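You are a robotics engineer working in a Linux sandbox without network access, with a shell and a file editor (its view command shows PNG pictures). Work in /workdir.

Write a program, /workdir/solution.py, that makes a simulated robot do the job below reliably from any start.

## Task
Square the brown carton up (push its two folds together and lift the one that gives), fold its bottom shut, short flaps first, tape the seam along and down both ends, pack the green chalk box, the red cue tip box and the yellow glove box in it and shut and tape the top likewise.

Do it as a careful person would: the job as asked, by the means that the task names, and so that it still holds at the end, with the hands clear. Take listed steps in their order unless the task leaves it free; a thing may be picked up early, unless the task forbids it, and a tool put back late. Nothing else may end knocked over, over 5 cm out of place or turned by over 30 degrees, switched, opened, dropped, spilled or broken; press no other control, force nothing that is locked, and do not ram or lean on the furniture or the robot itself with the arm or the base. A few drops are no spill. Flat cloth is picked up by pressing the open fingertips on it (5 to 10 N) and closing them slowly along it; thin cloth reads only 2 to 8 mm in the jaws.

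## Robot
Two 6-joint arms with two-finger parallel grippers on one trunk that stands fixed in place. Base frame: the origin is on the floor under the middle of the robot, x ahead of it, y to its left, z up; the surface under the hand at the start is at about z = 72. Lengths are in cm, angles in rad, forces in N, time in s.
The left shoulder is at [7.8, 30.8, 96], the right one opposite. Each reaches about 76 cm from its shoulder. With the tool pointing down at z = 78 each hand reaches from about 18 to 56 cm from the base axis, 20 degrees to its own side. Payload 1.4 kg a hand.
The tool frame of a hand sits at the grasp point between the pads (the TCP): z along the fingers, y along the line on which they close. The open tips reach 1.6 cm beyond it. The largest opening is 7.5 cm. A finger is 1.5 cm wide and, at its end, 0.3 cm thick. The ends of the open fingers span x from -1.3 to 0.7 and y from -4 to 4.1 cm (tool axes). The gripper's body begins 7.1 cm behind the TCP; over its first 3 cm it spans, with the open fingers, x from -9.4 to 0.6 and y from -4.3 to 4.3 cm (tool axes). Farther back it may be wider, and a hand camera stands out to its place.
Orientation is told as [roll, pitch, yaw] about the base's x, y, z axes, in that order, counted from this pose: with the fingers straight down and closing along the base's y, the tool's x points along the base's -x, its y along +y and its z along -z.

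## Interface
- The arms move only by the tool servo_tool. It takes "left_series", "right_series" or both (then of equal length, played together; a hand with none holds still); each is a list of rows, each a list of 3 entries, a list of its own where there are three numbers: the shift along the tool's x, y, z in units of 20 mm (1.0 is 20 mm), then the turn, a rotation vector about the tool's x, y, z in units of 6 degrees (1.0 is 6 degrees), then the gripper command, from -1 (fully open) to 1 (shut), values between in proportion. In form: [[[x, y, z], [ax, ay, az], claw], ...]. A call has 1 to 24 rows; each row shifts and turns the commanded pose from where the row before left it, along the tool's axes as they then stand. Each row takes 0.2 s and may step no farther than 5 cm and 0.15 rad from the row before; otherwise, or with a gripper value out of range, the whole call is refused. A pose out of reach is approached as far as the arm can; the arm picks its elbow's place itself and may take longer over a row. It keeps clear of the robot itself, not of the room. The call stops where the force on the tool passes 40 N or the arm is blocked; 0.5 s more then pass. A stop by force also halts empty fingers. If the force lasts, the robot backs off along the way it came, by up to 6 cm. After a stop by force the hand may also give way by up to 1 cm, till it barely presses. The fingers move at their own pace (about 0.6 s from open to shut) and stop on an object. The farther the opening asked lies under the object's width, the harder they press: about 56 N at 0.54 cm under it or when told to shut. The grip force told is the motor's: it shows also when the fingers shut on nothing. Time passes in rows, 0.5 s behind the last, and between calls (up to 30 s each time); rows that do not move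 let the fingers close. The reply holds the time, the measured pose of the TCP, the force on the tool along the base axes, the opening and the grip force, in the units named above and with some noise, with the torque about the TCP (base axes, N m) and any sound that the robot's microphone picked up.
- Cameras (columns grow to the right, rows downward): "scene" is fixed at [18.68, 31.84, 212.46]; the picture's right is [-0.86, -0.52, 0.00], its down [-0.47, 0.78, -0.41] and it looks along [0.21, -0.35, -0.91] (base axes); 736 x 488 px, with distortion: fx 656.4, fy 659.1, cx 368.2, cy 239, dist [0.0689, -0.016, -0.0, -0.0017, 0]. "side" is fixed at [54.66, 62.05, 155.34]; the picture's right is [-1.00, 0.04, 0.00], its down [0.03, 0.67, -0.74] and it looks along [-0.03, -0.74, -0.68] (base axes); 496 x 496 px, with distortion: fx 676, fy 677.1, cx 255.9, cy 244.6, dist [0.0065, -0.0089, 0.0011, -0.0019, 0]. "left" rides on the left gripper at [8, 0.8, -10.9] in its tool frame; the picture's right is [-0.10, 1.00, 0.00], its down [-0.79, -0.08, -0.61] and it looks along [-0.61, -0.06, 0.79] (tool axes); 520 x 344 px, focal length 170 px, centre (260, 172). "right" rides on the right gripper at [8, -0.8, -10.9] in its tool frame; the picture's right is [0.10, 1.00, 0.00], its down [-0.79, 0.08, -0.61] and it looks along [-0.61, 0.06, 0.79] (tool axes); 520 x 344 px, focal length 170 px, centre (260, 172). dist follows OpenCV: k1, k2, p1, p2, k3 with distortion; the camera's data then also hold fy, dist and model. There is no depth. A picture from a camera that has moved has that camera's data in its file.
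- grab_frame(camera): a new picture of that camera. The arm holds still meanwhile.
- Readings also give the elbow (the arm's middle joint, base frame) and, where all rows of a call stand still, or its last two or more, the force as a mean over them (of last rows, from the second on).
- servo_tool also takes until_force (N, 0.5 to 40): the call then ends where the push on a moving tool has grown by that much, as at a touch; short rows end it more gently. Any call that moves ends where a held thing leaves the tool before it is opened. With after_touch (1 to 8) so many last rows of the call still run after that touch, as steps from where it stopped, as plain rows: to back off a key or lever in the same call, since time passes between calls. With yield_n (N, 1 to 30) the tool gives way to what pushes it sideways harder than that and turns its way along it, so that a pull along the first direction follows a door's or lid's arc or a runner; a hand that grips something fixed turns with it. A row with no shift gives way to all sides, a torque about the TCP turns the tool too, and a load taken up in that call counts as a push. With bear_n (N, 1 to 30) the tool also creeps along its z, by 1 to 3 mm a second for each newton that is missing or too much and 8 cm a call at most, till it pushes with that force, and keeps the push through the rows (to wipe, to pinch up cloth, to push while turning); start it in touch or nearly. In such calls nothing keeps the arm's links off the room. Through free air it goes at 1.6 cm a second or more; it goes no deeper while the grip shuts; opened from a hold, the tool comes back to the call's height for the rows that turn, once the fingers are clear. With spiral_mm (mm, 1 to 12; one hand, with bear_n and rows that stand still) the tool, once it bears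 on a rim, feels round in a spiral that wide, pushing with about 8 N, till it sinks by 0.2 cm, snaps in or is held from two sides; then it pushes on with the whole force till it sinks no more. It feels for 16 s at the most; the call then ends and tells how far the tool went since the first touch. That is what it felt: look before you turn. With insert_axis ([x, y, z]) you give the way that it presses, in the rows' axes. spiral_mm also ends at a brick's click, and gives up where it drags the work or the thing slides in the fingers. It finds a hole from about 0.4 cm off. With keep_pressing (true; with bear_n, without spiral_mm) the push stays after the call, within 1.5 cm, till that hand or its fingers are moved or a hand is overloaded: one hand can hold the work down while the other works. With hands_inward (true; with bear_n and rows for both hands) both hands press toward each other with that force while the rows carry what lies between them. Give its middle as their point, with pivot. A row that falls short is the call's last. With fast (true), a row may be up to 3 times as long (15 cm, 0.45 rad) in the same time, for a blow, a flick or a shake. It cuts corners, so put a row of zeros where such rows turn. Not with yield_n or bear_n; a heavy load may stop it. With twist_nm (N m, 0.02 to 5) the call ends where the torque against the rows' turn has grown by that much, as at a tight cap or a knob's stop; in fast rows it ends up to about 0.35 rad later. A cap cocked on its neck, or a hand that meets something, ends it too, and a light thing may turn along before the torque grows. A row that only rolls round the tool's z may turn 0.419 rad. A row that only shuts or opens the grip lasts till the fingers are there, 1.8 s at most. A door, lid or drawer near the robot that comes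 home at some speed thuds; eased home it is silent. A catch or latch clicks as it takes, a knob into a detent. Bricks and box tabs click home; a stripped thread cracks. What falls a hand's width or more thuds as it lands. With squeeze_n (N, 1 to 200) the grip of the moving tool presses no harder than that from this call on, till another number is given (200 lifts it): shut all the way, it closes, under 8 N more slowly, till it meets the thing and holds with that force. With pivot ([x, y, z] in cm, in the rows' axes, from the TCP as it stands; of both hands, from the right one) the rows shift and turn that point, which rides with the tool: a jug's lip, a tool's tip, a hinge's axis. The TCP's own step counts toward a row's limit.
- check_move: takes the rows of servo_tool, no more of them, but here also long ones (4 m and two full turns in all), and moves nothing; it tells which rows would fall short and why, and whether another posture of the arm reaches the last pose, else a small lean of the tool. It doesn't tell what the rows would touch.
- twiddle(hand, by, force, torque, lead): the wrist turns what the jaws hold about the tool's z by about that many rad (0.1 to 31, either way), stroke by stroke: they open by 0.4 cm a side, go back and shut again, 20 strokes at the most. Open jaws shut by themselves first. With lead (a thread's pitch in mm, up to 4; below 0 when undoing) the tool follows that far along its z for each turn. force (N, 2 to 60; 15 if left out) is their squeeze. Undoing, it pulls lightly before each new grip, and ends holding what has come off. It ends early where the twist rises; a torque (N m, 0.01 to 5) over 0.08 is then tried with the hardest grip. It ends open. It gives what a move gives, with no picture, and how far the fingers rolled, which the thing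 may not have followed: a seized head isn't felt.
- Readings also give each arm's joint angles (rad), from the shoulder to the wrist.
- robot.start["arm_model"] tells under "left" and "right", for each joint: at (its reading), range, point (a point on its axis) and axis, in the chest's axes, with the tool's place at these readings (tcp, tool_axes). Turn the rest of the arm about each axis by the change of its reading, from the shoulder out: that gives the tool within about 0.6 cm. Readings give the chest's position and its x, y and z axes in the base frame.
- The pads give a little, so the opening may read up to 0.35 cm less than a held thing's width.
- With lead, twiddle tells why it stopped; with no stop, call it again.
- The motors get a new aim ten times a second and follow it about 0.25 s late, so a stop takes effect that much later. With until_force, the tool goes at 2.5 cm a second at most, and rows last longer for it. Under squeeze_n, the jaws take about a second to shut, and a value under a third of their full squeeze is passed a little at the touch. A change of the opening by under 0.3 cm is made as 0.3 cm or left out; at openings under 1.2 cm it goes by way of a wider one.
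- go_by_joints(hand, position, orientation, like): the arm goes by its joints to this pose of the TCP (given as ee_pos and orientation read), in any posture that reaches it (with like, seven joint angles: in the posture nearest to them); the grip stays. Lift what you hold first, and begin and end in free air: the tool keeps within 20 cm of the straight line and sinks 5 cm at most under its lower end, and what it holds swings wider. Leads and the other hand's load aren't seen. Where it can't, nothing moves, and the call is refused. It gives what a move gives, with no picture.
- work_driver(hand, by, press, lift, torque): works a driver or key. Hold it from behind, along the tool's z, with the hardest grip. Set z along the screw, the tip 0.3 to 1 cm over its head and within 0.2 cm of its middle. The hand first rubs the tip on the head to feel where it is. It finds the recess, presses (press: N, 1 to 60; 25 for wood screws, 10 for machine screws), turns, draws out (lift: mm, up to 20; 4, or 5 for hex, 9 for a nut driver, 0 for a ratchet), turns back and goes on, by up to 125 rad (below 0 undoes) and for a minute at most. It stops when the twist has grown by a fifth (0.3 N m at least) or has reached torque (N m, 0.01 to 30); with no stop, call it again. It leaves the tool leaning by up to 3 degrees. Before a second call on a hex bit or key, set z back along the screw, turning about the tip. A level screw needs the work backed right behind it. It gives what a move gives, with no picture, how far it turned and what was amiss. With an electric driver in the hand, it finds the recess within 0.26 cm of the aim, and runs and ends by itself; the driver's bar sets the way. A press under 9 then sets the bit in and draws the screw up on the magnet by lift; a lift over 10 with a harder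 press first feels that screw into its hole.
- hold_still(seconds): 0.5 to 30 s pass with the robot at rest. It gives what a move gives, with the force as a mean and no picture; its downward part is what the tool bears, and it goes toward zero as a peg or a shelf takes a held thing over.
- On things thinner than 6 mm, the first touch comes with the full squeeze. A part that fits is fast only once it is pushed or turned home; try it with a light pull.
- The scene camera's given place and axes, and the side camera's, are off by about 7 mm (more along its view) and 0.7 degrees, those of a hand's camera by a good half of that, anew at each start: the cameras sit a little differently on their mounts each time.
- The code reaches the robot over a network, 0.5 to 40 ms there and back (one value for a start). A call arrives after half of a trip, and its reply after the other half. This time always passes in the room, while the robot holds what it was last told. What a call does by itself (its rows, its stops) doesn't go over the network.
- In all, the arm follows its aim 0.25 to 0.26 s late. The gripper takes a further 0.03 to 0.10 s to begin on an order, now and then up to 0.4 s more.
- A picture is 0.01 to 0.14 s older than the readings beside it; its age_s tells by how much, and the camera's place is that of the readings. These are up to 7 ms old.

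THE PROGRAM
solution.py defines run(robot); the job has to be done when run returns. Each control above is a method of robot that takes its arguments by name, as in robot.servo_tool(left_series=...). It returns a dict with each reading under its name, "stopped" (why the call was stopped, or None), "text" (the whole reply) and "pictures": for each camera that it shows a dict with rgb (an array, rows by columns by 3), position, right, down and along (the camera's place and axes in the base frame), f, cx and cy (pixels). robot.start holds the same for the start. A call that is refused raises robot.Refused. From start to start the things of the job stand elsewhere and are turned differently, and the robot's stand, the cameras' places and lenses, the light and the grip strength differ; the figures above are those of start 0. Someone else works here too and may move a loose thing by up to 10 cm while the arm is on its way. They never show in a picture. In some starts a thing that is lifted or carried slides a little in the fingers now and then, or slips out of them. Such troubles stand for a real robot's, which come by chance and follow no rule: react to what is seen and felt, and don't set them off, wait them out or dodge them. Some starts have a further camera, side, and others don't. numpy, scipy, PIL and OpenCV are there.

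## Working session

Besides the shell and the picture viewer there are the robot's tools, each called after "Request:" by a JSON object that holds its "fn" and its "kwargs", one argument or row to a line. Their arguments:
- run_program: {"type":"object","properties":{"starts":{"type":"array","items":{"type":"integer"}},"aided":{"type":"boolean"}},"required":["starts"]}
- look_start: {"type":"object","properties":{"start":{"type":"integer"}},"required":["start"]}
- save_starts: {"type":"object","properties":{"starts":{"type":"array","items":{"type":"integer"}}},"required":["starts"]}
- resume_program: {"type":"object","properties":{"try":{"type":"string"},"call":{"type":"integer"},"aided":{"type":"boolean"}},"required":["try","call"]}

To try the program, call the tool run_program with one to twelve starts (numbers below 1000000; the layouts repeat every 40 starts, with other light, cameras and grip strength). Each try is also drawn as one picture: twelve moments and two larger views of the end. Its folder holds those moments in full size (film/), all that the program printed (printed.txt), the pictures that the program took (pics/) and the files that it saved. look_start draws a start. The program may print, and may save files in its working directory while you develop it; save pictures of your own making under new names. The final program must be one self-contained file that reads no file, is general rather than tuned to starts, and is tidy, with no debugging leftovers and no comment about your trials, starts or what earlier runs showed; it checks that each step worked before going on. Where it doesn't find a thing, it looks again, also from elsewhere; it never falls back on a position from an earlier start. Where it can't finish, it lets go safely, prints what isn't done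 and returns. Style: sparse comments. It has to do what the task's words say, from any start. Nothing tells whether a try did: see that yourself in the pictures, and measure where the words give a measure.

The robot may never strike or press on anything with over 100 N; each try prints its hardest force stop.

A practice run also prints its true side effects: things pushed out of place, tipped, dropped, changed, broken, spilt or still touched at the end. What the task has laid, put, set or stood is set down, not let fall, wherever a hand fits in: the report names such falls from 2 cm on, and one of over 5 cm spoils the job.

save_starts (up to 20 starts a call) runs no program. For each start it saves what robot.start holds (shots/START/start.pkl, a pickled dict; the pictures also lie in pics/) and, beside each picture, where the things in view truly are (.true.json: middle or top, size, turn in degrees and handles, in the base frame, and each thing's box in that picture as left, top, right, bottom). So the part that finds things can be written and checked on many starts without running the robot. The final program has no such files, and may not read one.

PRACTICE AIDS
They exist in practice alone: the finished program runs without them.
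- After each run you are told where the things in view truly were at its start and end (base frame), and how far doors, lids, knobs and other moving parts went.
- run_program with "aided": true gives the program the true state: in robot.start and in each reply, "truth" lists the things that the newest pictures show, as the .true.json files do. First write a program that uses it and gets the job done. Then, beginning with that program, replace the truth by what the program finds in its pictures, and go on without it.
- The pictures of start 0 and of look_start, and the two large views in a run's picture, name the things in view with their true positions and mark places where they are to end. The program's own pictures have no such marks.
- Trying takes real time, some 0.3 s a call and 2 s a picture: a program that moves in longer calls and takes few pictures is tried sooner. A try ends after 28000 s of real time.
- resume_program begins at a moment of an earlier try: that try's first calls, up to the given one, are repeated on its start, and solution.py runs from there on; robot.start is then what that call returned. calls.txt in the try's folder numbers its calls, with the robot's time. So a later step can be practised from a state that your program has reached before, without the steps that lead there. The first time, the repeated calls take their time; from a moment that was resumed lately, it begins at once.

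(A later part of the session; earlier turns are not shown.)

```bash
cd /workdir; cat src/b_arm.py
```

```text
# ---------------------------------------------------------------- motion

Way = namedtuple('Way', 'p R opening force at', defaults=(None,) * 5)
Load = namedtuple('Load', 'weight centre balls')
EMPTY = Load(0, 0 * Z, NOTHING)


class Arms:
    """Moves the hands in true coordinates, allowing for joint offsets, friction, loads and pushes."""

    def __init__(self, robot):
        self.robot, self.read, self.heard = robot, dict(robot.start), []
        self.load = {h: EMPTY for h in HANDS}
        self.opening = {h: self.read[h + '_opening'] for h in HANDS}
        self.sent, self.aim, self.drag, self.wrench, self.unsure = {}, {}, {}, {}, {}
        for h in HANDS:
            self.reset(h)

    def angles(self, h):
        return np.delete(self.read[h + '_joint angles'], 2) + OFFSET[h]

    def reset(self, h):
        self.sent[h], self.aim[h] = self.angles(h) - OFFSET[h], self.angles(h)
        self.drag[h], self.wrench[h], self.unsure[h] = np.zeros(6), np.zeros(6), True

    def correct(self, h, offset, shift):
        self.aim[h] = self.aim[h] + offset
        OFFSET[h], SHIFT[h] = OFFSET[h] + offset, SHIFT[h] + shift

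    def pose(self, h):
        return chain(h, self.angles(h))[:2]

    def goal(self, h):
        return chain(h, self.aim[h])[:2]

    def hull(self, h):
        return hull(chain(h, self.angles(h)), self.load[h].balls)

    def width(self, h):
        return self.read[h + '_opening']

    def note(self, reply):
        self.read.update({k: v for k, v in reply.items() if k != 'pictures'})
        self.heard += [sound.strip() for sound in str(reply.get('heard') or '').split(',') if sound]

    def wait(self, seconds):
        self.note(self.robot.hold_still(seconds=seconds))

    def lead(self, h, Q, wrenches):
        """The joint commands under which the arm comes to the true angles Q and exerts the wrenches."""
        c, load, drags = chain(h, Q), self.load[h], []
        for step in np.diff(np.vstack([self.aim[h], Q]), axis=0):
            drags.append(np.clip((drags[-1] if drags else self.drag[h]) + step / (.3 * DEG), -1, 1))
        weight = load.weight * Z
        free = Q + (FRICTION_LOADED if load.weight > 2 else FRICTION) * drags
        free += spring(h, c, weight + 0 * c.P, np.cross(c.R @ load.centre / 100, weight))
        tries = free + np.linspace(1, 0, 11)[:, None, None] * spring(h, c, wrenches[:, :3], wrenches[:, 3:])
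        tries = limited(h, tries, .01)
        allowed = guard(h, tries) > 0
        allowed[-1] = True
        return tries[allowed.argmax(0), np.arange(len(Q))] - OFFSET[h], drags[-1]

    def play(self, tracks, **options):
        """Run tracks of (true joint angles, opening, wrench), one a hand."""
        tracks = {h: [np.array(column) for column in zip(*track)] for h, track in tracks.items()}
        led, needs = {}, []
        for h, (Q, _, wrenches) in tracks.items():
            commands, self.drag[h] = self.lead(h, Q, wrenches)
            led[h] = np.vstack([self.sent[h], commands])
            c = chain(h, led[h])
            needs += [norm(np.diff(c.P, axis=0), axis=1) / 4.5,
                      norm(rotvec(np.swapaxes(c.R[:-1], 1, 2) @ c.R[1:]), axis=1) / .135]
        parts = np.maximum(np.ceil(np.max(needs, 0)), 1).astype(int)
        steps = [(i, (k + 1) / n) for i, n in enumerate(parts) for k in range(n)]
        for first in range(0, len(steps), 24):
            batch, rows, sent = steps[first:first + 24], {}, {}
            for h, (_, openings, _) in tracks.items():
                sent[h] = np.array([self.sent[h]] + [led[h][i] * (1 - u) + led[h][i + 1] * u for i, u in batch])
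                c = chain(h, sent[h])
                back = np.swapaxes(c.R[:-1], 1, 2)
                shifts = (back @ np.diff(c.P, axis=0)[..., None])[..., 0] / 2
                turns = rotvec(back @ c.R[1:]) / (6 * DEG)
                rows[h + '_series'] = [[s.tolist(), t.tolist(), float(np.clip(1 - openings[i] / 3.75, -1, 1))]
                                       for s, t, (i, _) in zip(shifts, turns, batch)]
            try:
                reply = self.robot.servo_tool(**rows, **options)
            except self.robot.Refused as refusal:
                raise Trouble(str(refusal))
            self.note(reply)
            why = reply['stopped'] or next((f'{key}: {reply[key]}' for key in reply if 'out of reach' in key), '')
            row = re.search(r'row (\d+)', why)
            done = min(int(row[1]), len(batch)) if row else len(batch)
            end = batch[done - 1][0]
            for h, (Q, openings, wrenches) in tracks.items():
                self.sent[h], self.aim[h] = sent[h][done], Q[end]
                self.opening[h], self.wrench[h] = openings[end], wrenches[end]
                if reply['stopped']:
                    self.reset(h)
                elif why.startswith(h):
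                    self.sent[h], self.unsure[h] = sent[h][done - 1:done + 1].mean(0), True
            if 'left the tool' in why and not any(self.load[h].weight for h in tracks):
                return self.play({h: list(zip(*track))[end:] for h, track in tracks.items()}, **options)
            if why:
                raise Trouble(why)

    def move(self, step=2.5, swing=.09, rows=1, squeeze=None, **hands):
        """Lead hands in straight lines through ways; what a way leaves out stays as it is."""
        hands = {h: [ways] if isinstance(ways, Way) else ways for h, ways in hands.items()}
        now = {h: (*self.goal(h), self.opening[h], self.wrench[h]) for h in hands}
        tracks = {h: [] for h in hands}
        for i in range(max(map(len, hands.values()))):
            then, count = {}, rows
            for h, ways in hands.items():
                way = ways[i] if i < len(ways) else Way()
                p, R, opening = (old if new is None else new for old, new in zip(now[h], way[:3]))
                wrench = now[h][3]
                if way.force is not None:
                    wrench = np.r_[way.force, np.cross(0 * Z if way.at is None else way.at - p, way.force) / 100]
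                then[h] = p, R, opening, wrench
                count = max(count, norm(p - now[h][0]) / step, norm(rotvec(now[h][1].T @ R)) / swing,
                            norm((wrench - now[h][3])[:3]) / 1.5, norm((wrench - now[h][3])[3:]) / .3)
            count = int(np.ceil(count - 1e-6))
            u = np.arange(1, count + 1)[:, None] / count
            for h in hands:
                (p0, R0, _, w0), (p1, R1, opening, w1) = now[h], then[h]
                Q = joints(h, p0 + (p1 - p0) * u, R0 @ Rotation.from_rotvec(rotvec(R0.T @ R1) * u).as_matrix())[0]
                if norm(chain(h, Q[-1]).P - p1) > 3 or slack(h, Q).min() < -.15:
                    raise Trouble(f'the {h} hand cannot reach')
                tracks[h] += [(limited(h, q), opening, w0 + (w1 - w0) * k) for q, k in zip(Q, u)]
            now = then
        self.play(tracks, **({} if squeeze is None else {'squeeze_n': squeeze}))

    def grip(self, h, opening, squeeze=200):
        self.move(rows=4 if opening else 7, squeeze=squeeze, **{h: Way(opening=opening)})

    def glide(self, **routes):
        """Follow routes of joint angles through free air; hands given together arrive together."""
        fine, count = {}, 1
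        for h, route in routes.items():
            points = np.vstack([self.aim[h]] + list(route))
            Q = np.vstack([np.linspace(a, b, 20) for a, b in zip(points, points[1:])])
            c = chain(h, Q)
            pace = np.max([norm(np.diff(c.P, axis=0), axis=1) / 3.6, abs(np.diff(Q, axis=0)).max(1) / .11,
                           norm(rotvec(np.swapaxes(c.R[:-1], 1, 2) @ c.R[1:]), axis=1) / .11], 0)
            fine[h] = Q, np.r_[0, np.cumsum(pace + 1e-9)] * (1.25 if self.load[h].weight else 1)
            count = max(count, int(np.ceil(fine[h][1][-1])))
        u = np.r_[np.arange(1, count) / count, 1 - .35 / count, 1]
        self.play({h: [(q, self.opening[h], np.zeros(6)) for q in np.transpose([np.interp(u * t[-1], t, j) for j in Q.T])]
                   for h, (Q, t) in fine.items()})
        for h in routes:
            if self.unsure[h] and not self.load[h].weight:
                self.sent[h], self.unsure[h] = self.angles(h) - OFFSET[h] + FRICTION * self.drag[h], False
                self.play({h: [(self.aim[h], self.opening[h], np.zeros(6))]})

    def route(self, h, goal, blocks, other, opening, seed):
        """Joint angles that lead to the goal, and by how much they lack the room that is wanted."""
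        rng, start, held, weights = np.random.default_rng(seed), self.aim[h], self.load[h].balls, vec(1.5, 1.5, 1.2, .8, .8, .4)
        blocks = list(blocks) + [TOP]

        def clear(Q):
            c = chain(h, Q)
            body = np.concatenate([skin(c, opening, held), links(c)], -2)
            return np.stack([room(body, blocks), np.minimum(guard(h, Q), room(body, [PLATE])) + 1,
                             apart(hull(c, held), other) - .5], -1)

        ends = clear(np.array([start, goal])) - .3

        def lack(Q):
            eased = [e + 5 * norm((Q - q) * weights, axis=-1)[..., None] for e, q in zip(ends, (start, goal))]
            return np.maximum(np.minimum(3, np.minimum(*eased)) - clear(Q), 0).max(-1)

        nodes = []
        for q, far in ((start, goal), (goal, start)):
            c, size = chain(h, q), rng.uniform(.2, 1, (120, 1))
            shifts = size * (5 * rng.normal(size=(120, 3)) + 7 * Z - rng.uniform(0, 12, (120, 1)) * c.R[:, 2])
            near = joints(h, c.P + shifts, np.broadcast_to(c.R, (120, 3, 3)))[0]
            nodes.append(near + (far - q) * rng.uniform(0, .6, (120, 6)) * (rng.random((120, 1)) < .5))
        between = start + (goal - start) * rng.random((160, 6)) + rng.normal(size=(160, 6)) * [.25, .2, .3, .3, .25, .2]
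        nodes = limited(h, np.vstack(nodes + [between - rng.random((160, 1)) * [0, .5, .2, 0, 0, 0]]), .08)
        nodes = np.vstack([start, goal, nodes[np.argsort(lack(nodes) + .01 * rng.random(len(nodes)))[:130]]])
        length = norm((nodes[:, None] - nodes) * weights, axis=-1)
        cost, known, best = length + .1, {}, (np.inf, None, None)
        for _ in range(120):
            before, path = dijkstra(cost, indices=1, return_predecessors=True)[1], [0]
            while path[-1] != 1:
                path.append(before[path[-1]])
            edges = list(zip(path, path[1:]))
            fresh = [e for e in edges if e not in known]
            for i, j in fresh:
                known[i, j] = known[j, i] = lack(np.linspace(nodes[i], nodes[j], int(length[i, j] * 16) + 3)).max()
                cost[i, j] = cost[j, i] = length[i, j] + .1 + 4 * known[i, j]
            total = sum(cost[e] for e in edges)
            if total < best[0]:
                best = total, nodes[path[1:]], max(known[e] for e in edges)
            if not fresh:
                break
        return best[1:]

    def travel(self, h, goal, blocks, opening=None):
        """Go through free air to a way, or to joint angles."""
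        if isinstance(goal, Way):
            opening, (goal, margin) = goal.opening, joints(h, goal.p, goal.R)
            if margin < -.03:
                raise Trouble(f'the {h} hand cannot reach')
        opening = self.opening[h] if opening is None else opening
        why = 'no free way'
        for seed in range(3):
            route, lack = self.route(h, limited(h, goal), blocks, self.hull(OTHER[h]),
                                     max(opening, self.width(h)), seed)
            if lack < 1.6 + .4 * seed:
                self.opening[h] = opening
                try:
                    return self.glide(**{h: route})
                except Trouble as trouble:
                    why = str(trouble)
                    if 'out of reach' not in why:
                        raise
        raise Trouble(f'{h} hand: {why}')
```

```bash
cd /workdir; cat src/c_see.py src/d_fit.py
```

```text
# ---------------------------------------------------------------- pictures

SAG = vec(0, .5, .2, 0, 0, 0) * DEG


class View:
    """A picture and the place of its camera."""

    def __init__(self, camera, picture):
        self.camera, self.rgb, self.C = camera, picture['rgb'], vec(*picture['position'])
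        self.A = frame(vec(*picture['along']), x=vec(*picture['right']))
        self.f, self.centre = vec(picture['f'], picture.get('fy', picture['f'])), vec(picture['cx'], picture['cy']) - .5
        self.dist = vec(*picture.get('dist', [0] * 5))
        self.told = self.C, self.A

    def project(self, points):
        local = (points - self.C) @ self.A
        flat = local[..., :2] / np.maximum(local[..., 2:], .5)
        r = np.minimum((flat ** 2).sum(-1, keepdims=True), 1)
        flat = flat * (1 + r * (self.dist[0] + r * self.dist[1]) + 2 * flat @ self.dist[[3, 2], None]) + r * self.dist[[3, 2]]
        return np.clip(flat * self.f + self.centre, -8000, 8000)

    def rays(self, pixels):
        flat = cv2.undistortPoints(((pixels - self.centre) / self.f).reshape(-1, 1, 2), np.eye(3), self.dist)[:, 0]
        return unit(np.c_[flat, np.ones(len(flat))])

    def features(self):
        grey = cv2.resize(cv2.cvtColor(self.rgb, cv2.COLOR_RGB2GRAY), None, fx=2, fy=2, interpolation=cv2.INTER_CUBIC)
        mask = np.full(grey.shape, 255, np.uint8)
        if self.camera in HANDS:
            mask[280:, 220:820] = 0
        spots, looks = cv2.SIFT_create(2500, contrastThreshold=.012).detectAndCompute(grey, mask)
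        small = [i for i, spot in enumerate(spots) if spot.size < 16]
        pixels = np.array([spots[i].pt for i in small]) / 2 - .375
        return self.rays(pixels), np.sqrt(looks / looks.sum(1, keepdims=True))[small]


def matches(views):
    """Spots seen in two views: both views' numbers, and the rays to the spot in their cameras' axes."""
    features, found = [view.features() for view in views], []
    for i, (rays, looks) in enumerate(features):
        for j, (others, likes) in enumerate(features[:i]):
            alike = looks @ likes.T
            own, best = np.arange(len(rays)), alike.argmax(1)
            first, mutual = alike[own, best], alike.argmax(0)[best] == own
            alike[own, best] = 0
            good = np.nonzero(mutual & (1 - first < .6 * (1 - alike.max(1))))[0][:150]
            if len(good) >= 8:
                found.append((np.full(len(good), i), np.full(len(good), j), rays[good], others[best[good]]))
    return [np.concatenate(column) for column in zip(*found)]


def miss(base, a, b):
    """By how much (rad) two rays from cameras that lie `base` apart fail to meet."""
    na, nb = np.cross(base, a), np.cross(base, b)
    return (na * b).sum(1) / np.sqrt((na ** 2).sum(1) + (nb ** 2).sum(1) + 1e-9)


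class Eyes:
    """Takes pictures, and finds from them how the joints and cameras differ from what the robot reads."""

    def __init__(self, arms):
        self.arms, self.mount, self.fix = arms, {}, {camera: np.zeros(6) for camera in (*HANDS, 'scene')}
        self.home = {h: arms.angles(h) for h in HANDS}
        for h in HANDS:
            view, c = View(h, arms.robot.start['pictures'][h]), chain(h, self.home[h])
            self.mount[h] = (view.C - c.P) @ c.R, c.R.T @ view.A

    def locate(self, view, fix, offset=0, shift=0):
        C, A = view.told
        if view.camera in HANDS:
            h, (at, axes) = view.camera, self.mount[view.camera]
            c = chain(h, joints(h, C - A @ axes.T @ at + SHIFT[h], A @ axes.T)[0] + OFFSET[h] + offset)
            C, A = c.P + shift + c.R @ at, c.R @ axes
        return C + (A @ fix[..., :3, None])[..., 0], A @ Rotation.from_rotvec(fix[..., 3:]).as_matrix()

    def shoot(self, camera):
        view = View(camera, self.arms.robot.grab_frame(camera=camera)['pictures'][camera])
        view.C, view.A = self.locate(view, self.fix[camera])
        return view

    def calibrate(self, views):
        """Fit the joints' offsets and the cameras' mounts to the views; gives the points that they share."""
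        I, J, first, second = matches(views)
        arm = np.r_[.3, .3, .4, [.4 * DEG] * 3, vec(.3, .25, .3, 2.5, 2.5, 2.5) * DEG, .45, .45, .15]
        spread = np.r_[arm, arm, .7, .7, 1, [.7 * DEG] * 3, np.tile(vec(.15, .1, .1, .2, .25, .25) * DEG, len(views))]

        def errors(x, camera):
            """The fingertips are read nearly right at the start, whatever the offsets."""
            x = (x * spread)[..., 15 * (*HANDS, 'scene').index(camera):]
            if camera == 'scene':
                return x[..., :6], 0, 0
            offset, home = x[..., 6:12] + SAG, self.home[camera]
            return x[..., :6], offset, x[..., 12:15] + chain(camera, home).P - chain(camera, home + offset).P

        def cameras(x):
            known, play = {camera: errors(x, camera) for camera in self.fix}, (x * spread)[..., 36:]
            found = [self.locate(view, fix, offset + play[..., 6 * i:6 * i + 6], shift)
                     for i, view in enumerate(views) for fix, offset, shift in [known[view.camera]]]
            return [np.stack(column) for column in zip(*found)]

        x, sharp = np.zeros(len(spread)), np.array([view.f[0] for view in views])
        weight = np.sqrt(2 / (sharp[I] ** -2 + sharp[J] ** -2))
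        for tolerance in np.r_[np.geomspace(12, .4, 14), [.4] * 4]:
            (C, A), (moved, turned) = cameras(x), cameras(x + 1e-4 * np.eye(len(x)))
            turns = rotvec((turned @ np.swapaxes(A, 1, 2)[:, None]).reshape(-1, 3, 3)).reshape(moved.shape)
            G = np.swapaxes(np.concatenate([moved - C[:, None], turns], -1), 1, 2).reshape(-1, len(x)) / 1e-4
            base, a, b = C[I] - C[J], (A[I] @ first[..., None])[..., 0], (A[J] @ second[..., None])[..., 0]
            error = miss(base, a, b)
            slopes = [np.transpose([miss(*vary(1e-5 * e)) - error for e in np.eye(3)]) / 1e-5 for vary in (
                lambda e: (base + e, a, b), lambda e: (base, a + np.cross(e, a), b), lambda e: (base, a, b + np.cross(e, b)))]
            trust = weight / (1 + (error * weight / tolerance) ** 2) / (2.5 * tolerance)
            columns = np.c_[6 * I[:, None] + np.arange(6), 6 * J[:, None] + np.arange(6)]
            D = coo_matrix(((np.hstack([slopes[0], slopes[1], -slopes[0], slopes[2]]) * trust[:, None]).ravel(),
                            (np.arange(len(I)).repeat(12), columns.ravel())), (len(I), len(G))).tocsr()
            x -= np.linalg.solve(G.T @ (D.T @ D @ G) + np.eye(len(x)), G.T @ (D.T @ (error * trust)) + x)
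        good = abs(error * weight) < .8
        if good.sum() < 500:
            raise Trouble('the pictures have too little in common')
        for camera in self.fix:
            self.fix[camera], offset, shift = errors(x, camera)
            if camera in HANDS:
                self.arms.correct(camera, offset, shift)
        for view, *found in zip(views, C, A):
            view.C, view.A = found
        across = np.cross(a, b)
        near, far = ((np.cross(ray, base) * across).sum(1) / (across ** 2).sum(1) for ray in (b, a))
        self.debug = x, error * weight, I, J
        return (C[I] + near[:, None] * a)[good & (norm(across, axis=1) > .2) & (near > 5) & (far > 5)]


# ---------------------------------------------------------------- finding things

# Hue (degrees), its tolerance and half the usual saturation.
PAINTS = {'brown': (44.5, 10.5, .19), 'yellow': (22, 12, .2), 'red': (85, 11, .25), 'green': (-63, 22, .14)}
GRID = np.stack(np.meshgrid(np.arange(-5., 95), np.arange(-75., 55), [TABLE], indexing='ij'), -1)[:, :, 0]


class Sight:
    """What the pixels of a view speak for: from -1 (against) to 1 (for), and 0 where something is in the way."""

    def __init__(self, view, white, hulls, blocks):
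        self.view, self.maps = view, {}
        rows, columns = view.rgb.shape[:2]
        pixels = np.stack(np.meshgrid(np.arange(1.5, columns, 4), np.arange(1.5, rows, 4)), -1)
        self.rays = (view.rays(pixels.reshape(-1, 2)) @ view.A.T).reshape(*pixels.shape[:2], 3)
        away = hulls[:, :3] - view.C
        far = norm(away, axis=1)
        wide = np.sqrt(np.maximum(1 - ((hulls[:, 3] + .015 * far) / far) ** 2, 0))
        self.hidden = (self.rays @ unit(away[wide > 0]).T > wide[wide > 0]).any(-1) | self.behind(blocks)
        r, g, b = np.moveaxis(cv2.GaussianBlur(view.rgb.astype(np.float32), (0, 0), .6) / np.float32(unit(white) * 3 ** .5), -1, 0)
        self.level = (r + g + b) / 3
        self.hue, self.strength = np.arctan2(r - g, g - b) / DEG, np.hypot(r - g, g - b) / (self.level + 10)
        plain = self.level[self.shown(self.hidden | ~self.behind([block(vec(36, -5, TABLE), 18 * X, 28 * Y, .1 * Z)]))
                           & (self.strength < .08)]
        self.level /= np.percentile(plain, 75) if len(plain) > 200 else white.mean()

    def behind(self, blocks):
        hit = np.zeros(self.rays.shape[:2], bool)
        for b in blocks:
            dual = np.linalg.inv(b[1:])
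            start, pace = (self.view.C - b[0]) @ dual, self.rays @ dual + 1e-9
            enter, leave = (-np.sign(pace) - start) / pace, (np.sign(pace) - start) / pace
            hit |= np.maximum(enter.max(-1), 0) < leave.min(-1)
        return hit

    def shown(self, hidden):
        return cv2.resize(np.float32(hidden), self.level.shape[::-1]) < .3

    def map(self, paint, blocks=()):
        if paint not in self.maps:
            if paint == 'table':
                value = np.minimum(2 - self.strength / .07, (self.level - .52) / .1)
            elif paint == 'black':
                value = np.minimum(2 - self.strength / .15, (.45 - self.level) / .12)
            else:
                hue, tolerance, half = PAINTS[paint]
                value = np.minimum(2 * self.strength / half - 2, (tolerance - abs(self.hue - hue)) / 3)
                if paint in BOXES:
                    label = self.strength < .2, np.maximum(self.level - 1.1, .4 - self.level) / .1 - 1
                    value = np.where(label[0], np.maximum(value, np.minimum(label[1], 0)), value)
            self.maps[paint] = np.clip(value, -1, 1).astype(np.float32)
        return self.maps[paint] * self.shown(self.hidden | self.behind(blocks))


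def heat(sights, paint, height, blocks=()):
    """The mean vote of the sights over the table's grid, at a height above it."""
    total, count = 0, .5
    for sight in sights:
        where = np.float32(sight.view.project(GRID + height * Z))
        vote = cv2.remap(sight.map(paint, blocks), where, None, cv2.INTER_LINEAR)
        total, count = total + vote, count + (vote != 0)
    return np.float32(total / count)


def peak(votes, size):
    return GRID[np.unravel_index(cv2.blur(votes, (size, size)).argmax(), votes.shape)]


Fit = namedtuple('Fit', 'x fill seen')


def fit(sights, shape, guess, spread, blocks=(), rounds=22, count=50):
    """The numbers x for which shape(x), convex polygons by paint, best covers that paint in the sights.

    Also gives the mean vote inside the outline, and in how many views' worth it is seen."""
    rng, guess, spread = np.random.default_rng(0), vec(*guess), vec(*spread)
    first = shape(guess[None])
    middle, layers = np.mean([polygons[0].mean((0, 1)) for polygons in first.values()], 0), []
    for sight in sights:
        if unit(middle - sight.view.C) @ sight.view.A[:, 2] > .45:
            scale = norm(middle - sight.view.C) / sight.view.f[0]
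            layers += [(sight.view, paint, sight.map(paint, blocks), scale) for paint in first]

    def cover(corners, votes):
        low = np.clip(corners.min((0, 1)) // 16, 0, votes.shape[::-1])
        part = votes[low[1]:max(corners[..., 1].max() // 16 + 2, 0), low[0]:max(corners[..., 0].max() // 16 + 2, 0)]
        mask = np.zeros(part.shape, np.uint8)
        for polygon in np.int32(corners - 16 * low) if part.size else ():
            cv2.fillConvexPoly(mask, polygon, 1, cv2.LINE_8, 4)
        return part[mask.view(bool)]

    mean, cov = guess, np.diag(spread ** 2)
    for k in range(rounds):
        tries = mean + rng.normal(size=(count * (3 if k < 2 else 1), len(mean))) @ np.linalg.cholesky(cov).T
        drawn, score = shape(tries), -.3 * (((tries - guess) / spread) ** 2).sum(1)
        for view, paint, votes, scale in layers:
            score += [cover(corners, votes).sum() * scale * .2 for corners in np.int32(16 * view.project(drawn[paint]))]
        best = tries[np.argsort(-score)[:count // 5]]
        step, mean = best - mean, best.mean(0)
        cov = .45 * cov + .55 * (.3 * step.T @ step / len(best) + .7 * np.cov(best.T)) + 1e-6 * np.diag(spread ** 2)
    drawn, total, shown, seen = shape(mean[None]), 0, 1e-6, 0
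    for view, paint, votes, scale in layers:
        corners = view.project(drawn[paint][0])
        inside = cover(np.int32(16 * corners), votes)
        total, shown = total + inside.sum() * scale, shown + np.count_nonzero(inside) * scale
        seen += np.count_nonzero(inside) / max(cv2.contourArea(cv2.convexHull(np.float32(corners.reshape(-1, 2)))), 1)
    return Fit(mean, total / shown, seen / len(first))


def posed(x, points):
    """Points of a thing whose first three numbers are its x, y and turn."""
    R = spin(2, x[:, 2] * DEG)
    return np.c_[x[:, :2], np.full(len(x), TABLE)][:, None, None] + points @ np.swapaxes(R, 1, 2)[:, None]


def faces(middle, size):
    corners = SIGNS[:, 1:] * size / 2 + middle
    return corners[[[1, 3, 7, 5], [0, 1, 3, 2], [4, 5, 7, 6], [0, 1, 5, 4], [2, 3, 7, 6]]]


def disc(middle, radius):
    """A level disc as four-cornered pieces."""
    rim = middle + radius * heading(np.arange(18)[:, None] * 20)
    return rim[[[i, i + 1, 16 - i, 17 - i] for i in range(8)]]


BOXES = {'green': vec(10.5, 5.4, 2.8), 'red': vec(9, 5, 3), 'yellow': vec(12, 5.6, 3.4)}
FLAT = faces(.45 * Z, vec(37, 25.2, .9))

# The gun lies on its side; its axes start under the roll's middle, with x toward the nose.
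HUB = np.concatenate([disc(5.45 * Z, 3.75), faces(vec(-12.3, -2.6, 2.9), vec(12, 1.9, 2.8))])
NOSE = faces(vec(11.15, -5.95, 2.9), vec(2.1, 2.1, 5.2))


def table_corner(sights):
    """The table's near left corner, and the direction that leads away from its front edge."""
    votes = np.max([heat(sights, paint, 0) for paint in ('table', 'brown', 'green', 'yellow')], 0)
    near = (norm(GRID[..., :2] - [42, 8], axis=-1) < 36) & (GRID[..., 0] > 16)
    cells, votes = GRID[near], votes[near]

    def loss(x):
        inside = (cells - [x[0], x[1], TABLE]) @ np.array([heading(x[2]), heading(x[2] - 90)]).T
        return -votes @ (1 + np.tanh(inside)).prod(1)

    x = min((minimize(loss, [45, y, -45], method='Powell') for y in (10, 25)), key=lambda found: found.fun).x
    return vec(x[0], x[1], TABLE), heading(x[2])


def leaflet(points):
    """The blocks of the tent-shaped leaflet, from the spots on its face."""
    points = points[(points[:, 2] > TABLE + 5) & (points[:, 2] < TABLE + 27) & (norm(points[:, :2], axis=1) < 110)]
    best = 0, None, None
    for angle in np.arange(-90, 0, .5):
        foot = points @ heading(angle) - .364 * (points[:, 2] - TABLE)
        counts, edges = np.histogram(foot, 400, (0, 100))
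        counts = np.convolve(counts, np.ones(5), 'same')
        best = max(best, (counts.max(), angle, abs(foot - edges[counts.argmax()]) < .9), key=lambda b: b[0])
    if best[0] < 100:
        return []
    away, along, face = heading(best[1]), heading(best[1] + 90), points[best[2]]
    middle = (np.median(face @ away - .364 * (face[:, 2] - TABLE)) * away + TABLE * Z
              + np.percentile(face @ along, [1.5, 98.5]).mean() * along)
    slope = 13.25 * Z + 4.82 * away
    back = 4 * unit(np.cross(slope, along)) * np.sign(np.cross(slope, along) @ away)
    return [block(middle + slope + back, 22 * along, slope, back), block(middle + 15 * away + 13.25 * Z, 22 * along, 5 * away, 13.25 * Z)]
```

```bash
cd /workdir; cat dev/cap.py dev/seetest.py dev/logw.py dev/rlog.py dev/build.py dev/fake2.py dev/util.py
```

```text
import pickle
np.set_printoptions(precision=2,suppress=True,linewidth=170)
TOUR={'left':[[.21,-.35,2.18,.69,.85,-1.83],[.31,.71,.62,1.42,.96,-1.59],[.74,-.03,1.65,1.06,1.61,-1.8],[1.1,-.55,2.46,.4,2.14,-1.68],[.4,-.05,1.74,.76,1.26,.23],[.51,.72,.58,1.35,1.24,-.08],[.12,.48,1.13,1.41,.8,1.74],[.33,-.47,2.37,.36,1.07,1.66],[1.04,-.6,2.5,.19,1.72,1.39],[.15,.28,1.3,1.18,1.33,-.3],[.05,0,1.65,1.15,1,-.2]],
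'right':[[.19,-.09,1.63,1.09,1.33,-.15],[1.05,-.56,2.17,.99,2.1,-.2],[.95,-.4,1.98,1.4,2.12,1.71],[.1,.23,1.27,1.41,1.56,1.88],[-.56,-.05,1.85,1.32,.7,1.82],[-.6,-.2,1.7,1.5,1.6,1.5],[-.5,.05,1.45,1.5,1.6,-1.5],[.13,.43,1.09,1.36,1.5,-1.88],[.71,-.46,2.12,.91,1.95,-1.86],[-.57,-.5,2.1,1.19,.88,-1.77],[-.35,-.1,1.72,1.35,.95,-.7]]}
def run(robot):
    a=Arms(robot); T={}; shots=[]; touches=[]
    def note(r):
        t=r.get('truth') or []
        for o in (t['things'] if isinstance(t,dict) else t): T[o['name']]=o
    def shot(cam,tag):
        r=robot.grab_frame(camera=cam); note(r); shots.append(dict(cam=cam,tag=tag,pic=dict(r['pictures'][cam]),read={k:v for k,v in a.read.items() if k not in('pictures','arm_model','truth')},drag=dict(a.drag)))
    note(robot.start)
    a.move(**{h:Way(a.goal(h)[0]*[1,1,0]+103.5*Z+3*unit((BASE[h]-a.goal(h)[0])*[1,1,0])) for h in HANDS})
    a.glide(**{h:[vec(*TOUR[h][-1])] for h in HANDS})
    high=[block(vec(70,0,85),55*X,150*Y,13*Z)]
    for h in HANDS:
        for q in TOUR[h]:
            a.travel(h,vec(*q),high); shot(h,'tour')
    shot('scene','tour')
    if 'brown carton' in T: y=T['brown carton']['yaw']; e=heading(y); c=vec(*T['brown carton']['centre'])
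    else: w=T['brown carton back wall']; e=unit((vec(*w['pivot'])-w['centre'])*[1,1,0]); c=vec(*w['centre'])-15*e
    c[2]=72; t=np.cross(Z,e); mid=c+7.5*e; B=[block(mid,18.5*e,12.6*t,1.3*Z)]
    for n,o in T.items():
        if 'size' in o and 'centre' in o and not n.startswith('brown'):
            d=heading(o['yaw']); s=vec(*o['size'])/2+.7; B.append(block(vec(*o['centre']),s[0]*d,s[1]*np.cross(Z,d),s[2]*Z))
    rng=np.random.default_rng(0)
    try:
      for h in HANDS:
        for k in range(4):
            C=cone(-Z,(0,15) if k==0 else (30,40,50)); tips=mid+rng.uniform(-10,10,(len(C),3))*[1,1,0]+Z*rng.uniform(9,16,(len(C),1)); P=tcp(tips,C)
            loc=(unit(mid-(P+C@vec(8,0,-10.9)))[:,None]@C)[:,0]@unit(vec(-.25,0,1))
            o=rate(h,[Stage(P,C,B+[TOP],7.5)],cost=rng.random(len(C))*.5+1.5*(loc<np.cos(25*DEG))); i=o.index[0]
            if o.score[0]<0: continue
            a.travel(h,Way(P[i],C[i]),B); shot(h,'low')
        for k in range(2):
            C=cone(-Z,(0,15,25) if k==0 else (40,)); s=rng.uniform(-1,1,(len(C),1)); tips=mid+(-17*e+4*s*t+.85*Z if h=='left' else 16*t+15*s*e) ; tips=np.where((distance(tips,B)[:,None]>2)|(h=='left'),tips,0); P=tcp(tips,C,-Z)
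            o=rate(h,[Stage(P+1.5*Z,C,B+[TOP])],cost=rng.random(len(C))*.5); i=o.index[0]
            if o.score[0]<.5: continue
            a.travel(h,Way(P[i]+4*Z,C[i],0),B); a.move(**{h:Way(P[i]+1.6*Z)},step=.5); a.move(**{h:Way(P[i]-.6*Z,force=-4*Z)},step=.3)
            touches.append((h,a.angles(h),a.read[h+'_force'])); shot(h,'touch'); a.move(**{h:[Way(P[i]+Z,force=0*Z),Way(P[i]+4*Z)]},step=1)
        a.travel(h,vec(*TOUR[h][-1]),B,7.5)
      h='right'; lean=(0,15,30,45)[int(abs(c[0])*10)%4]; C=cone(-Z,(lean,)); p0=mid+1.25*Z; d=-e if mid[0]<36 else e
      o=rate(h,[Stage(tcp(p+1.5*Z,C,-Z),C,B+[TOP]) for p in (p0,p0+5*d)],cost=rng.random(len(C))*.5); R=C[o.index[0]]; P=tcp(p0,R,-Z)
      a.travel(h,Way(P+4*Z,R,0),B); a.move(right=Way(P+.8*Z),step=.5); a.move(right=Way(P,force=-9*Z),step=.3); q0=a.pose(h)[0]; a.move(right=Way(P+5*d,force=-9*Z+3*d),step=.7); q1=a.pose(h)[0]
      a.move(right=[Way(P+5*d+Z,force=0*Z),Way(P+5*d+5*Z)]); a.travel(h,vec(*TOUR[h][-1]),B,7.5); T0=dict(T); shot('scene','drag'); shot('right','drag')
      n='brown carton back wall'; print('drag lean',lean,'x.z %.2f y.z %.2f'%(R[2,0],R[2,1]),'hand',q1-q0,'carton',vec(*T[n]['centre'])-T0[n]['centre']); T=T0
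    except Trouble as e: print('TROUBLE',e)
    pickle.dump(dict(shots=shots,truth=T,touches=touches,start={k:v for k,v in robot.start.items()}),open('cap.pkl','wb')); print(len(shots),[np.round(t[2]) for t in touches])
import sys,time; sys.path.insert(0,'/workdir/dev')
from caltest import *
def sights(s,tags=('tour',)):
    D,a,e,V=setup(s); off,sh,e.fix,P,poses=pickle.load(open(f'/tmp/cal{s}.pkl','rb'))
    for h in HANDS: a.correct(h,off[h],sh[h])
    S=[];V=[]
    for i,x in enumerate(D['shots']):
        v=View(x['cam'],x['pic']); v.C,v.A=poses[i] if x['tag']=='tour' and 'raw' not in tags else e.locate(v,e.fix[v.camera]); V.append(v)
    white={}
    for cam in ('left','right','scene'):
        px=np.vstack([cv2.remap(v.rgb,np.float32(v.project(GRID[25:55,50:90])),None,1).reshape(-1,3) for v in V[:23] if v.camera==cam]).astype(float)
        px=px[(px.min(1)>70)&(px.max(1)<1.3*px.min(1))]; white[cam]=np.median(px,0)
    for v,x in zip(V,D['shots']):
        if x['tag'] not in tags: continue
        a.read.update(x['read']); H=[]
        for h in HANDS:
            c=chain(h,a.angles(h)); sk=skin(c,a.width(h))
            H+=[sk[:-4]+[0,0,0,.25],links(c)] if h==v.camera else [sk+[0,0,0,.6],hull(c)]
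        S.append(Sight(v,white[v.camera],np.vstack(H),[block(PLATE[0],*PLATE[1:]*[[1.04],[1.02],[1.3]])]+TRUNK[1:]))
    return D,a,e,S,P
if __name__=='__main__':
    rows=[]
    for s in (0,3,13,22,31):
        D,a,e,S,P=sights(s); t=time.time()
        H=[heat(S,p,z) for p,z in (('table',0),('brown',.8),('red',3),('yellow',3),('green',3))]
        ims=[cv2.cvtColor(np.uint8(127+127*cv2.resize(h[::-1,::-1],None,fx=2,fy=2,interpolation=0)),8) for h in H]; im=np.zeros_like(ims[0])
        for p in P:
            if 70<p[2]<101: cv2.circle(im,(int((54-p[1])*2),int((94-p[0])*2)),0,cv2.applyColorMap(np.uint8([[(p[2]-70)*8]]),2)[0,0].tolist(),-1)
        rows.append(np.hstack(ims+[im]))
    cv2.imwrite('v/a.jpg',np.vstack(rows))
    cv2.imwrite('v/b.jpg',np.vstack([np.hstack([cv2.resize(np.uint8(S[i].view.rgb[...,::-1]*(.4+.6*S[i].shown(S[i].hidden)[...,None])),(520,344)) for i in r]) for r in ((3,10,22),(15,17,21))]))

import pickle,time
np.set_printoptions(precision=2,suppress=True,linewidth=170)
class Logged:
    def __init__(s,r): s.r=r; s.start=r.start; s.Refused=r.Refused; s.n=0; s.f=open('log.pkl','wb'); s.T={}; s.see(r.start); s.after=None
    def see(s,r):
        t=r.get('truth') or []
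        for o in (t['things'] if isinstance(t,dict) else t): s.T[o['name']]=dict(o,call=s.n)
    def __getattr__(s,name):
        def call(**k):
            r=getattr(s.r,name)(**k); s.n+=1; s.see(r)
            pickle.dump((s.n,name,k,dict(r)),s.f); s.f.flush()
            odd=[(key,v) for key,v in r.items() if 'out of reach' in key or key in('stopped','heard') and v]
            if odd: print('   [%d] t=%s'%(s.n,r.get('t')),odd)
            return r
        return call
import pickle,runpy,numpy as np,glob
np.set_printoptions(precision=2,suppress=True,linewidth=170)
def rlog(run):
    f=open(f'/workdir/runs/{run}/log.pkl','rb'); L=[]
    while True:
        try: L.append(pickle.load(f))
        except EOFError: return L
def src():
    G={}; exec(''.join(open(f).read() for f in sorted(glob.glob('/workdir/src/[a-z]_*.py'))),G); return G
"""build.py [tail.py]: join src/*.py (and a dev tail) into solution.py"""
import sys,glob
open('/workdir/solution.py','w').write(''.join(open(f).read() for f in sorted(glob.glob('/workdir/src/[a-z]_*.py'))+sys.argv[1:]).rstrip()+'\n')
"""kinematic stand-in for the robot"""
import sys,pickle,glob,json,numpy as np,os,runpy,time
sys.path.insert(0,'/workdir/dev')
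from util import load
class Fake:
    class Refused(Exception): pass
    def __init__(s,G,start):
        s.G=G; st,T=load(start); s.start=dict(st,truth=list(T.values())); s.t=0; s.calls=0; s.pics=0
        s.c={h:G['chain'](h,np.delete(st[h+'_joint angles'],2))[:2] for h in G['HANDS']}; s.o={h:7.5 for h in s.c}; s.q={h:G['joints'](h,*s.c[h])[0] for h in s.c}; s.warn=[]
    def read(s):
        r=dict(t=round(s.t,1),stopped=None,text='')
        for h in s.c: r.update({h+'_joint angles':np.insert(s.q[h],2,0),h+'_force':[0,0,0],h+'_moment':[0,0,0],h+'_opening':s.o[h],h+'_grip_force':0})
        return r
    def servo_tool(s,left_series=None,right_series=None,**k):
        G=s.G; S={h:v for h,v in (('left',left_series),('right',right_series)) if v}; worst={}; s.calls+=1
        assert len({len(v) for v in S.values()})==1
        for i in range(len(next(iter(S.values())))):
            for h,v in S.items():
                d,a,c=map(np.array,v[i]); p,R=s.c[h]
                if np.linalg.norm(d)*2>5 or np.linalg.norm(a)*6*np.pi/180>.15: raise ValueError(('row too long',h,i,d,a))
                s.c[h]=(p+R@d*2,R@G['Rotation'].from_rotvec(a*6*np.pi/180).as_matrix()); s.o[h]=float((1-c)*3.75); s.q[h],m=G['joints'](h,*s.c[h])
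                if m<-.01: worst[h+' limit']=round(min(worst.get(h+' limit',9),float(m)),2)
            C={h:G['chain'](h,s.q[h]) for h in s.c}; s.t+=.2
            for n,x in [('arm-arm',G['apart'](*[G['hull'](c) for c in C.values()]))]+[(h+' plate',G['guard'](C[h])+.5) for h in S]:
                if x<.4: worst[n]=round(min(worst.get(n,9),float(x)),1)
        if worst: s.warn.append((round(s.t),worst)); print('   !!',round(s.t,1),worst)
        s.t+=.5; return s.read()
    def hold_still(s,seconds): s.t+=seconds; return s.read()
    def grab_frame(s,camera): s.pics+=1; return {'pictures':{camera:{}}}
if __name__=='__main__':
    os.chdir('/tmp'); G=runpy.run_path('/workdir/solution.py')
    for n in sys.argv[1:]:
        f=Fake(G,int(n)); t=time.time(); G['run'](f); print('start',n,'ok t=%.0f calls %d pics %d cpu %.0f'%(f.t,f.calls,f.pics,time.time()-t))
import json,pickle,glob,numpy as np,cv2
def load(s):
    st=pickle.load(open(f'/workdir/shots/{s}/start.pkl','rb'))
    T={}
    for f in glob.glob(f'/workdir/shots/{s}/pics/*.true.json'):
        for o in json.load(open(f))['things']: T[o['name']]=o
    return st,T
def project(c,P):
    P=np.asarray(P,float)-np.asarray(c['position'])
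    x,y,z=P@np.asarray(c['right']),P@np.asarray(c['down']),P@np.asarray(c['along'])
    z=np.where(z>0.1,z,np.nan)
    x=x/z;y=y/z
    if 'dist' in c:
        k1,k2,p1,p2,k3=c['dist'];r=x*x+y*y
        x,y=x*k+2*p1*x*y+p2*(r+2*x*x),y*k+p1*(r+2*y*y)+2*p2*x*y
    return np.stack([c['f']*x+c['cx'],c.get('fy',c['f'])*y+c['cy']],-1)
def topdown(c,z=72,x0=-10,x1=90,y0=-70,y1=45,s=4):
    X,Y=np.meshgrid(np.arange(x1,x0,-1/s),np.arange(y1,y0,-1/s),indexing='ij')
    uv=np.nan_to_num(project(c,np.stack([X,Y,X*0+z],-1)),nan=-9).astype(np.float32)
    return cv2.remap(c['rgb'],uv[...,0],uv[...,1],cv2.INTER_LINEAR)
def flat(T):
    """front-wall centre, e, t of the flat carton from truth"""
    Z=np.array([0,0,1.])
    if 'brown carton' in T:
        y=np.radians(T['brown carton']['yaw']); e=np.array([np.cos(y),np.sin(y),0]); c=np.array(T['brown carton']['centre'])
    else:
        w=T['brown carton back wall']; e=np.array(w['pivot'])-w['centre']; e[2]=0; e/=np.linalg.norm(e); c=np.array(w['centre'])-15*e
    c=c.astype(float); c[2]=72
    return c,e,np.cross(Z,e)
```

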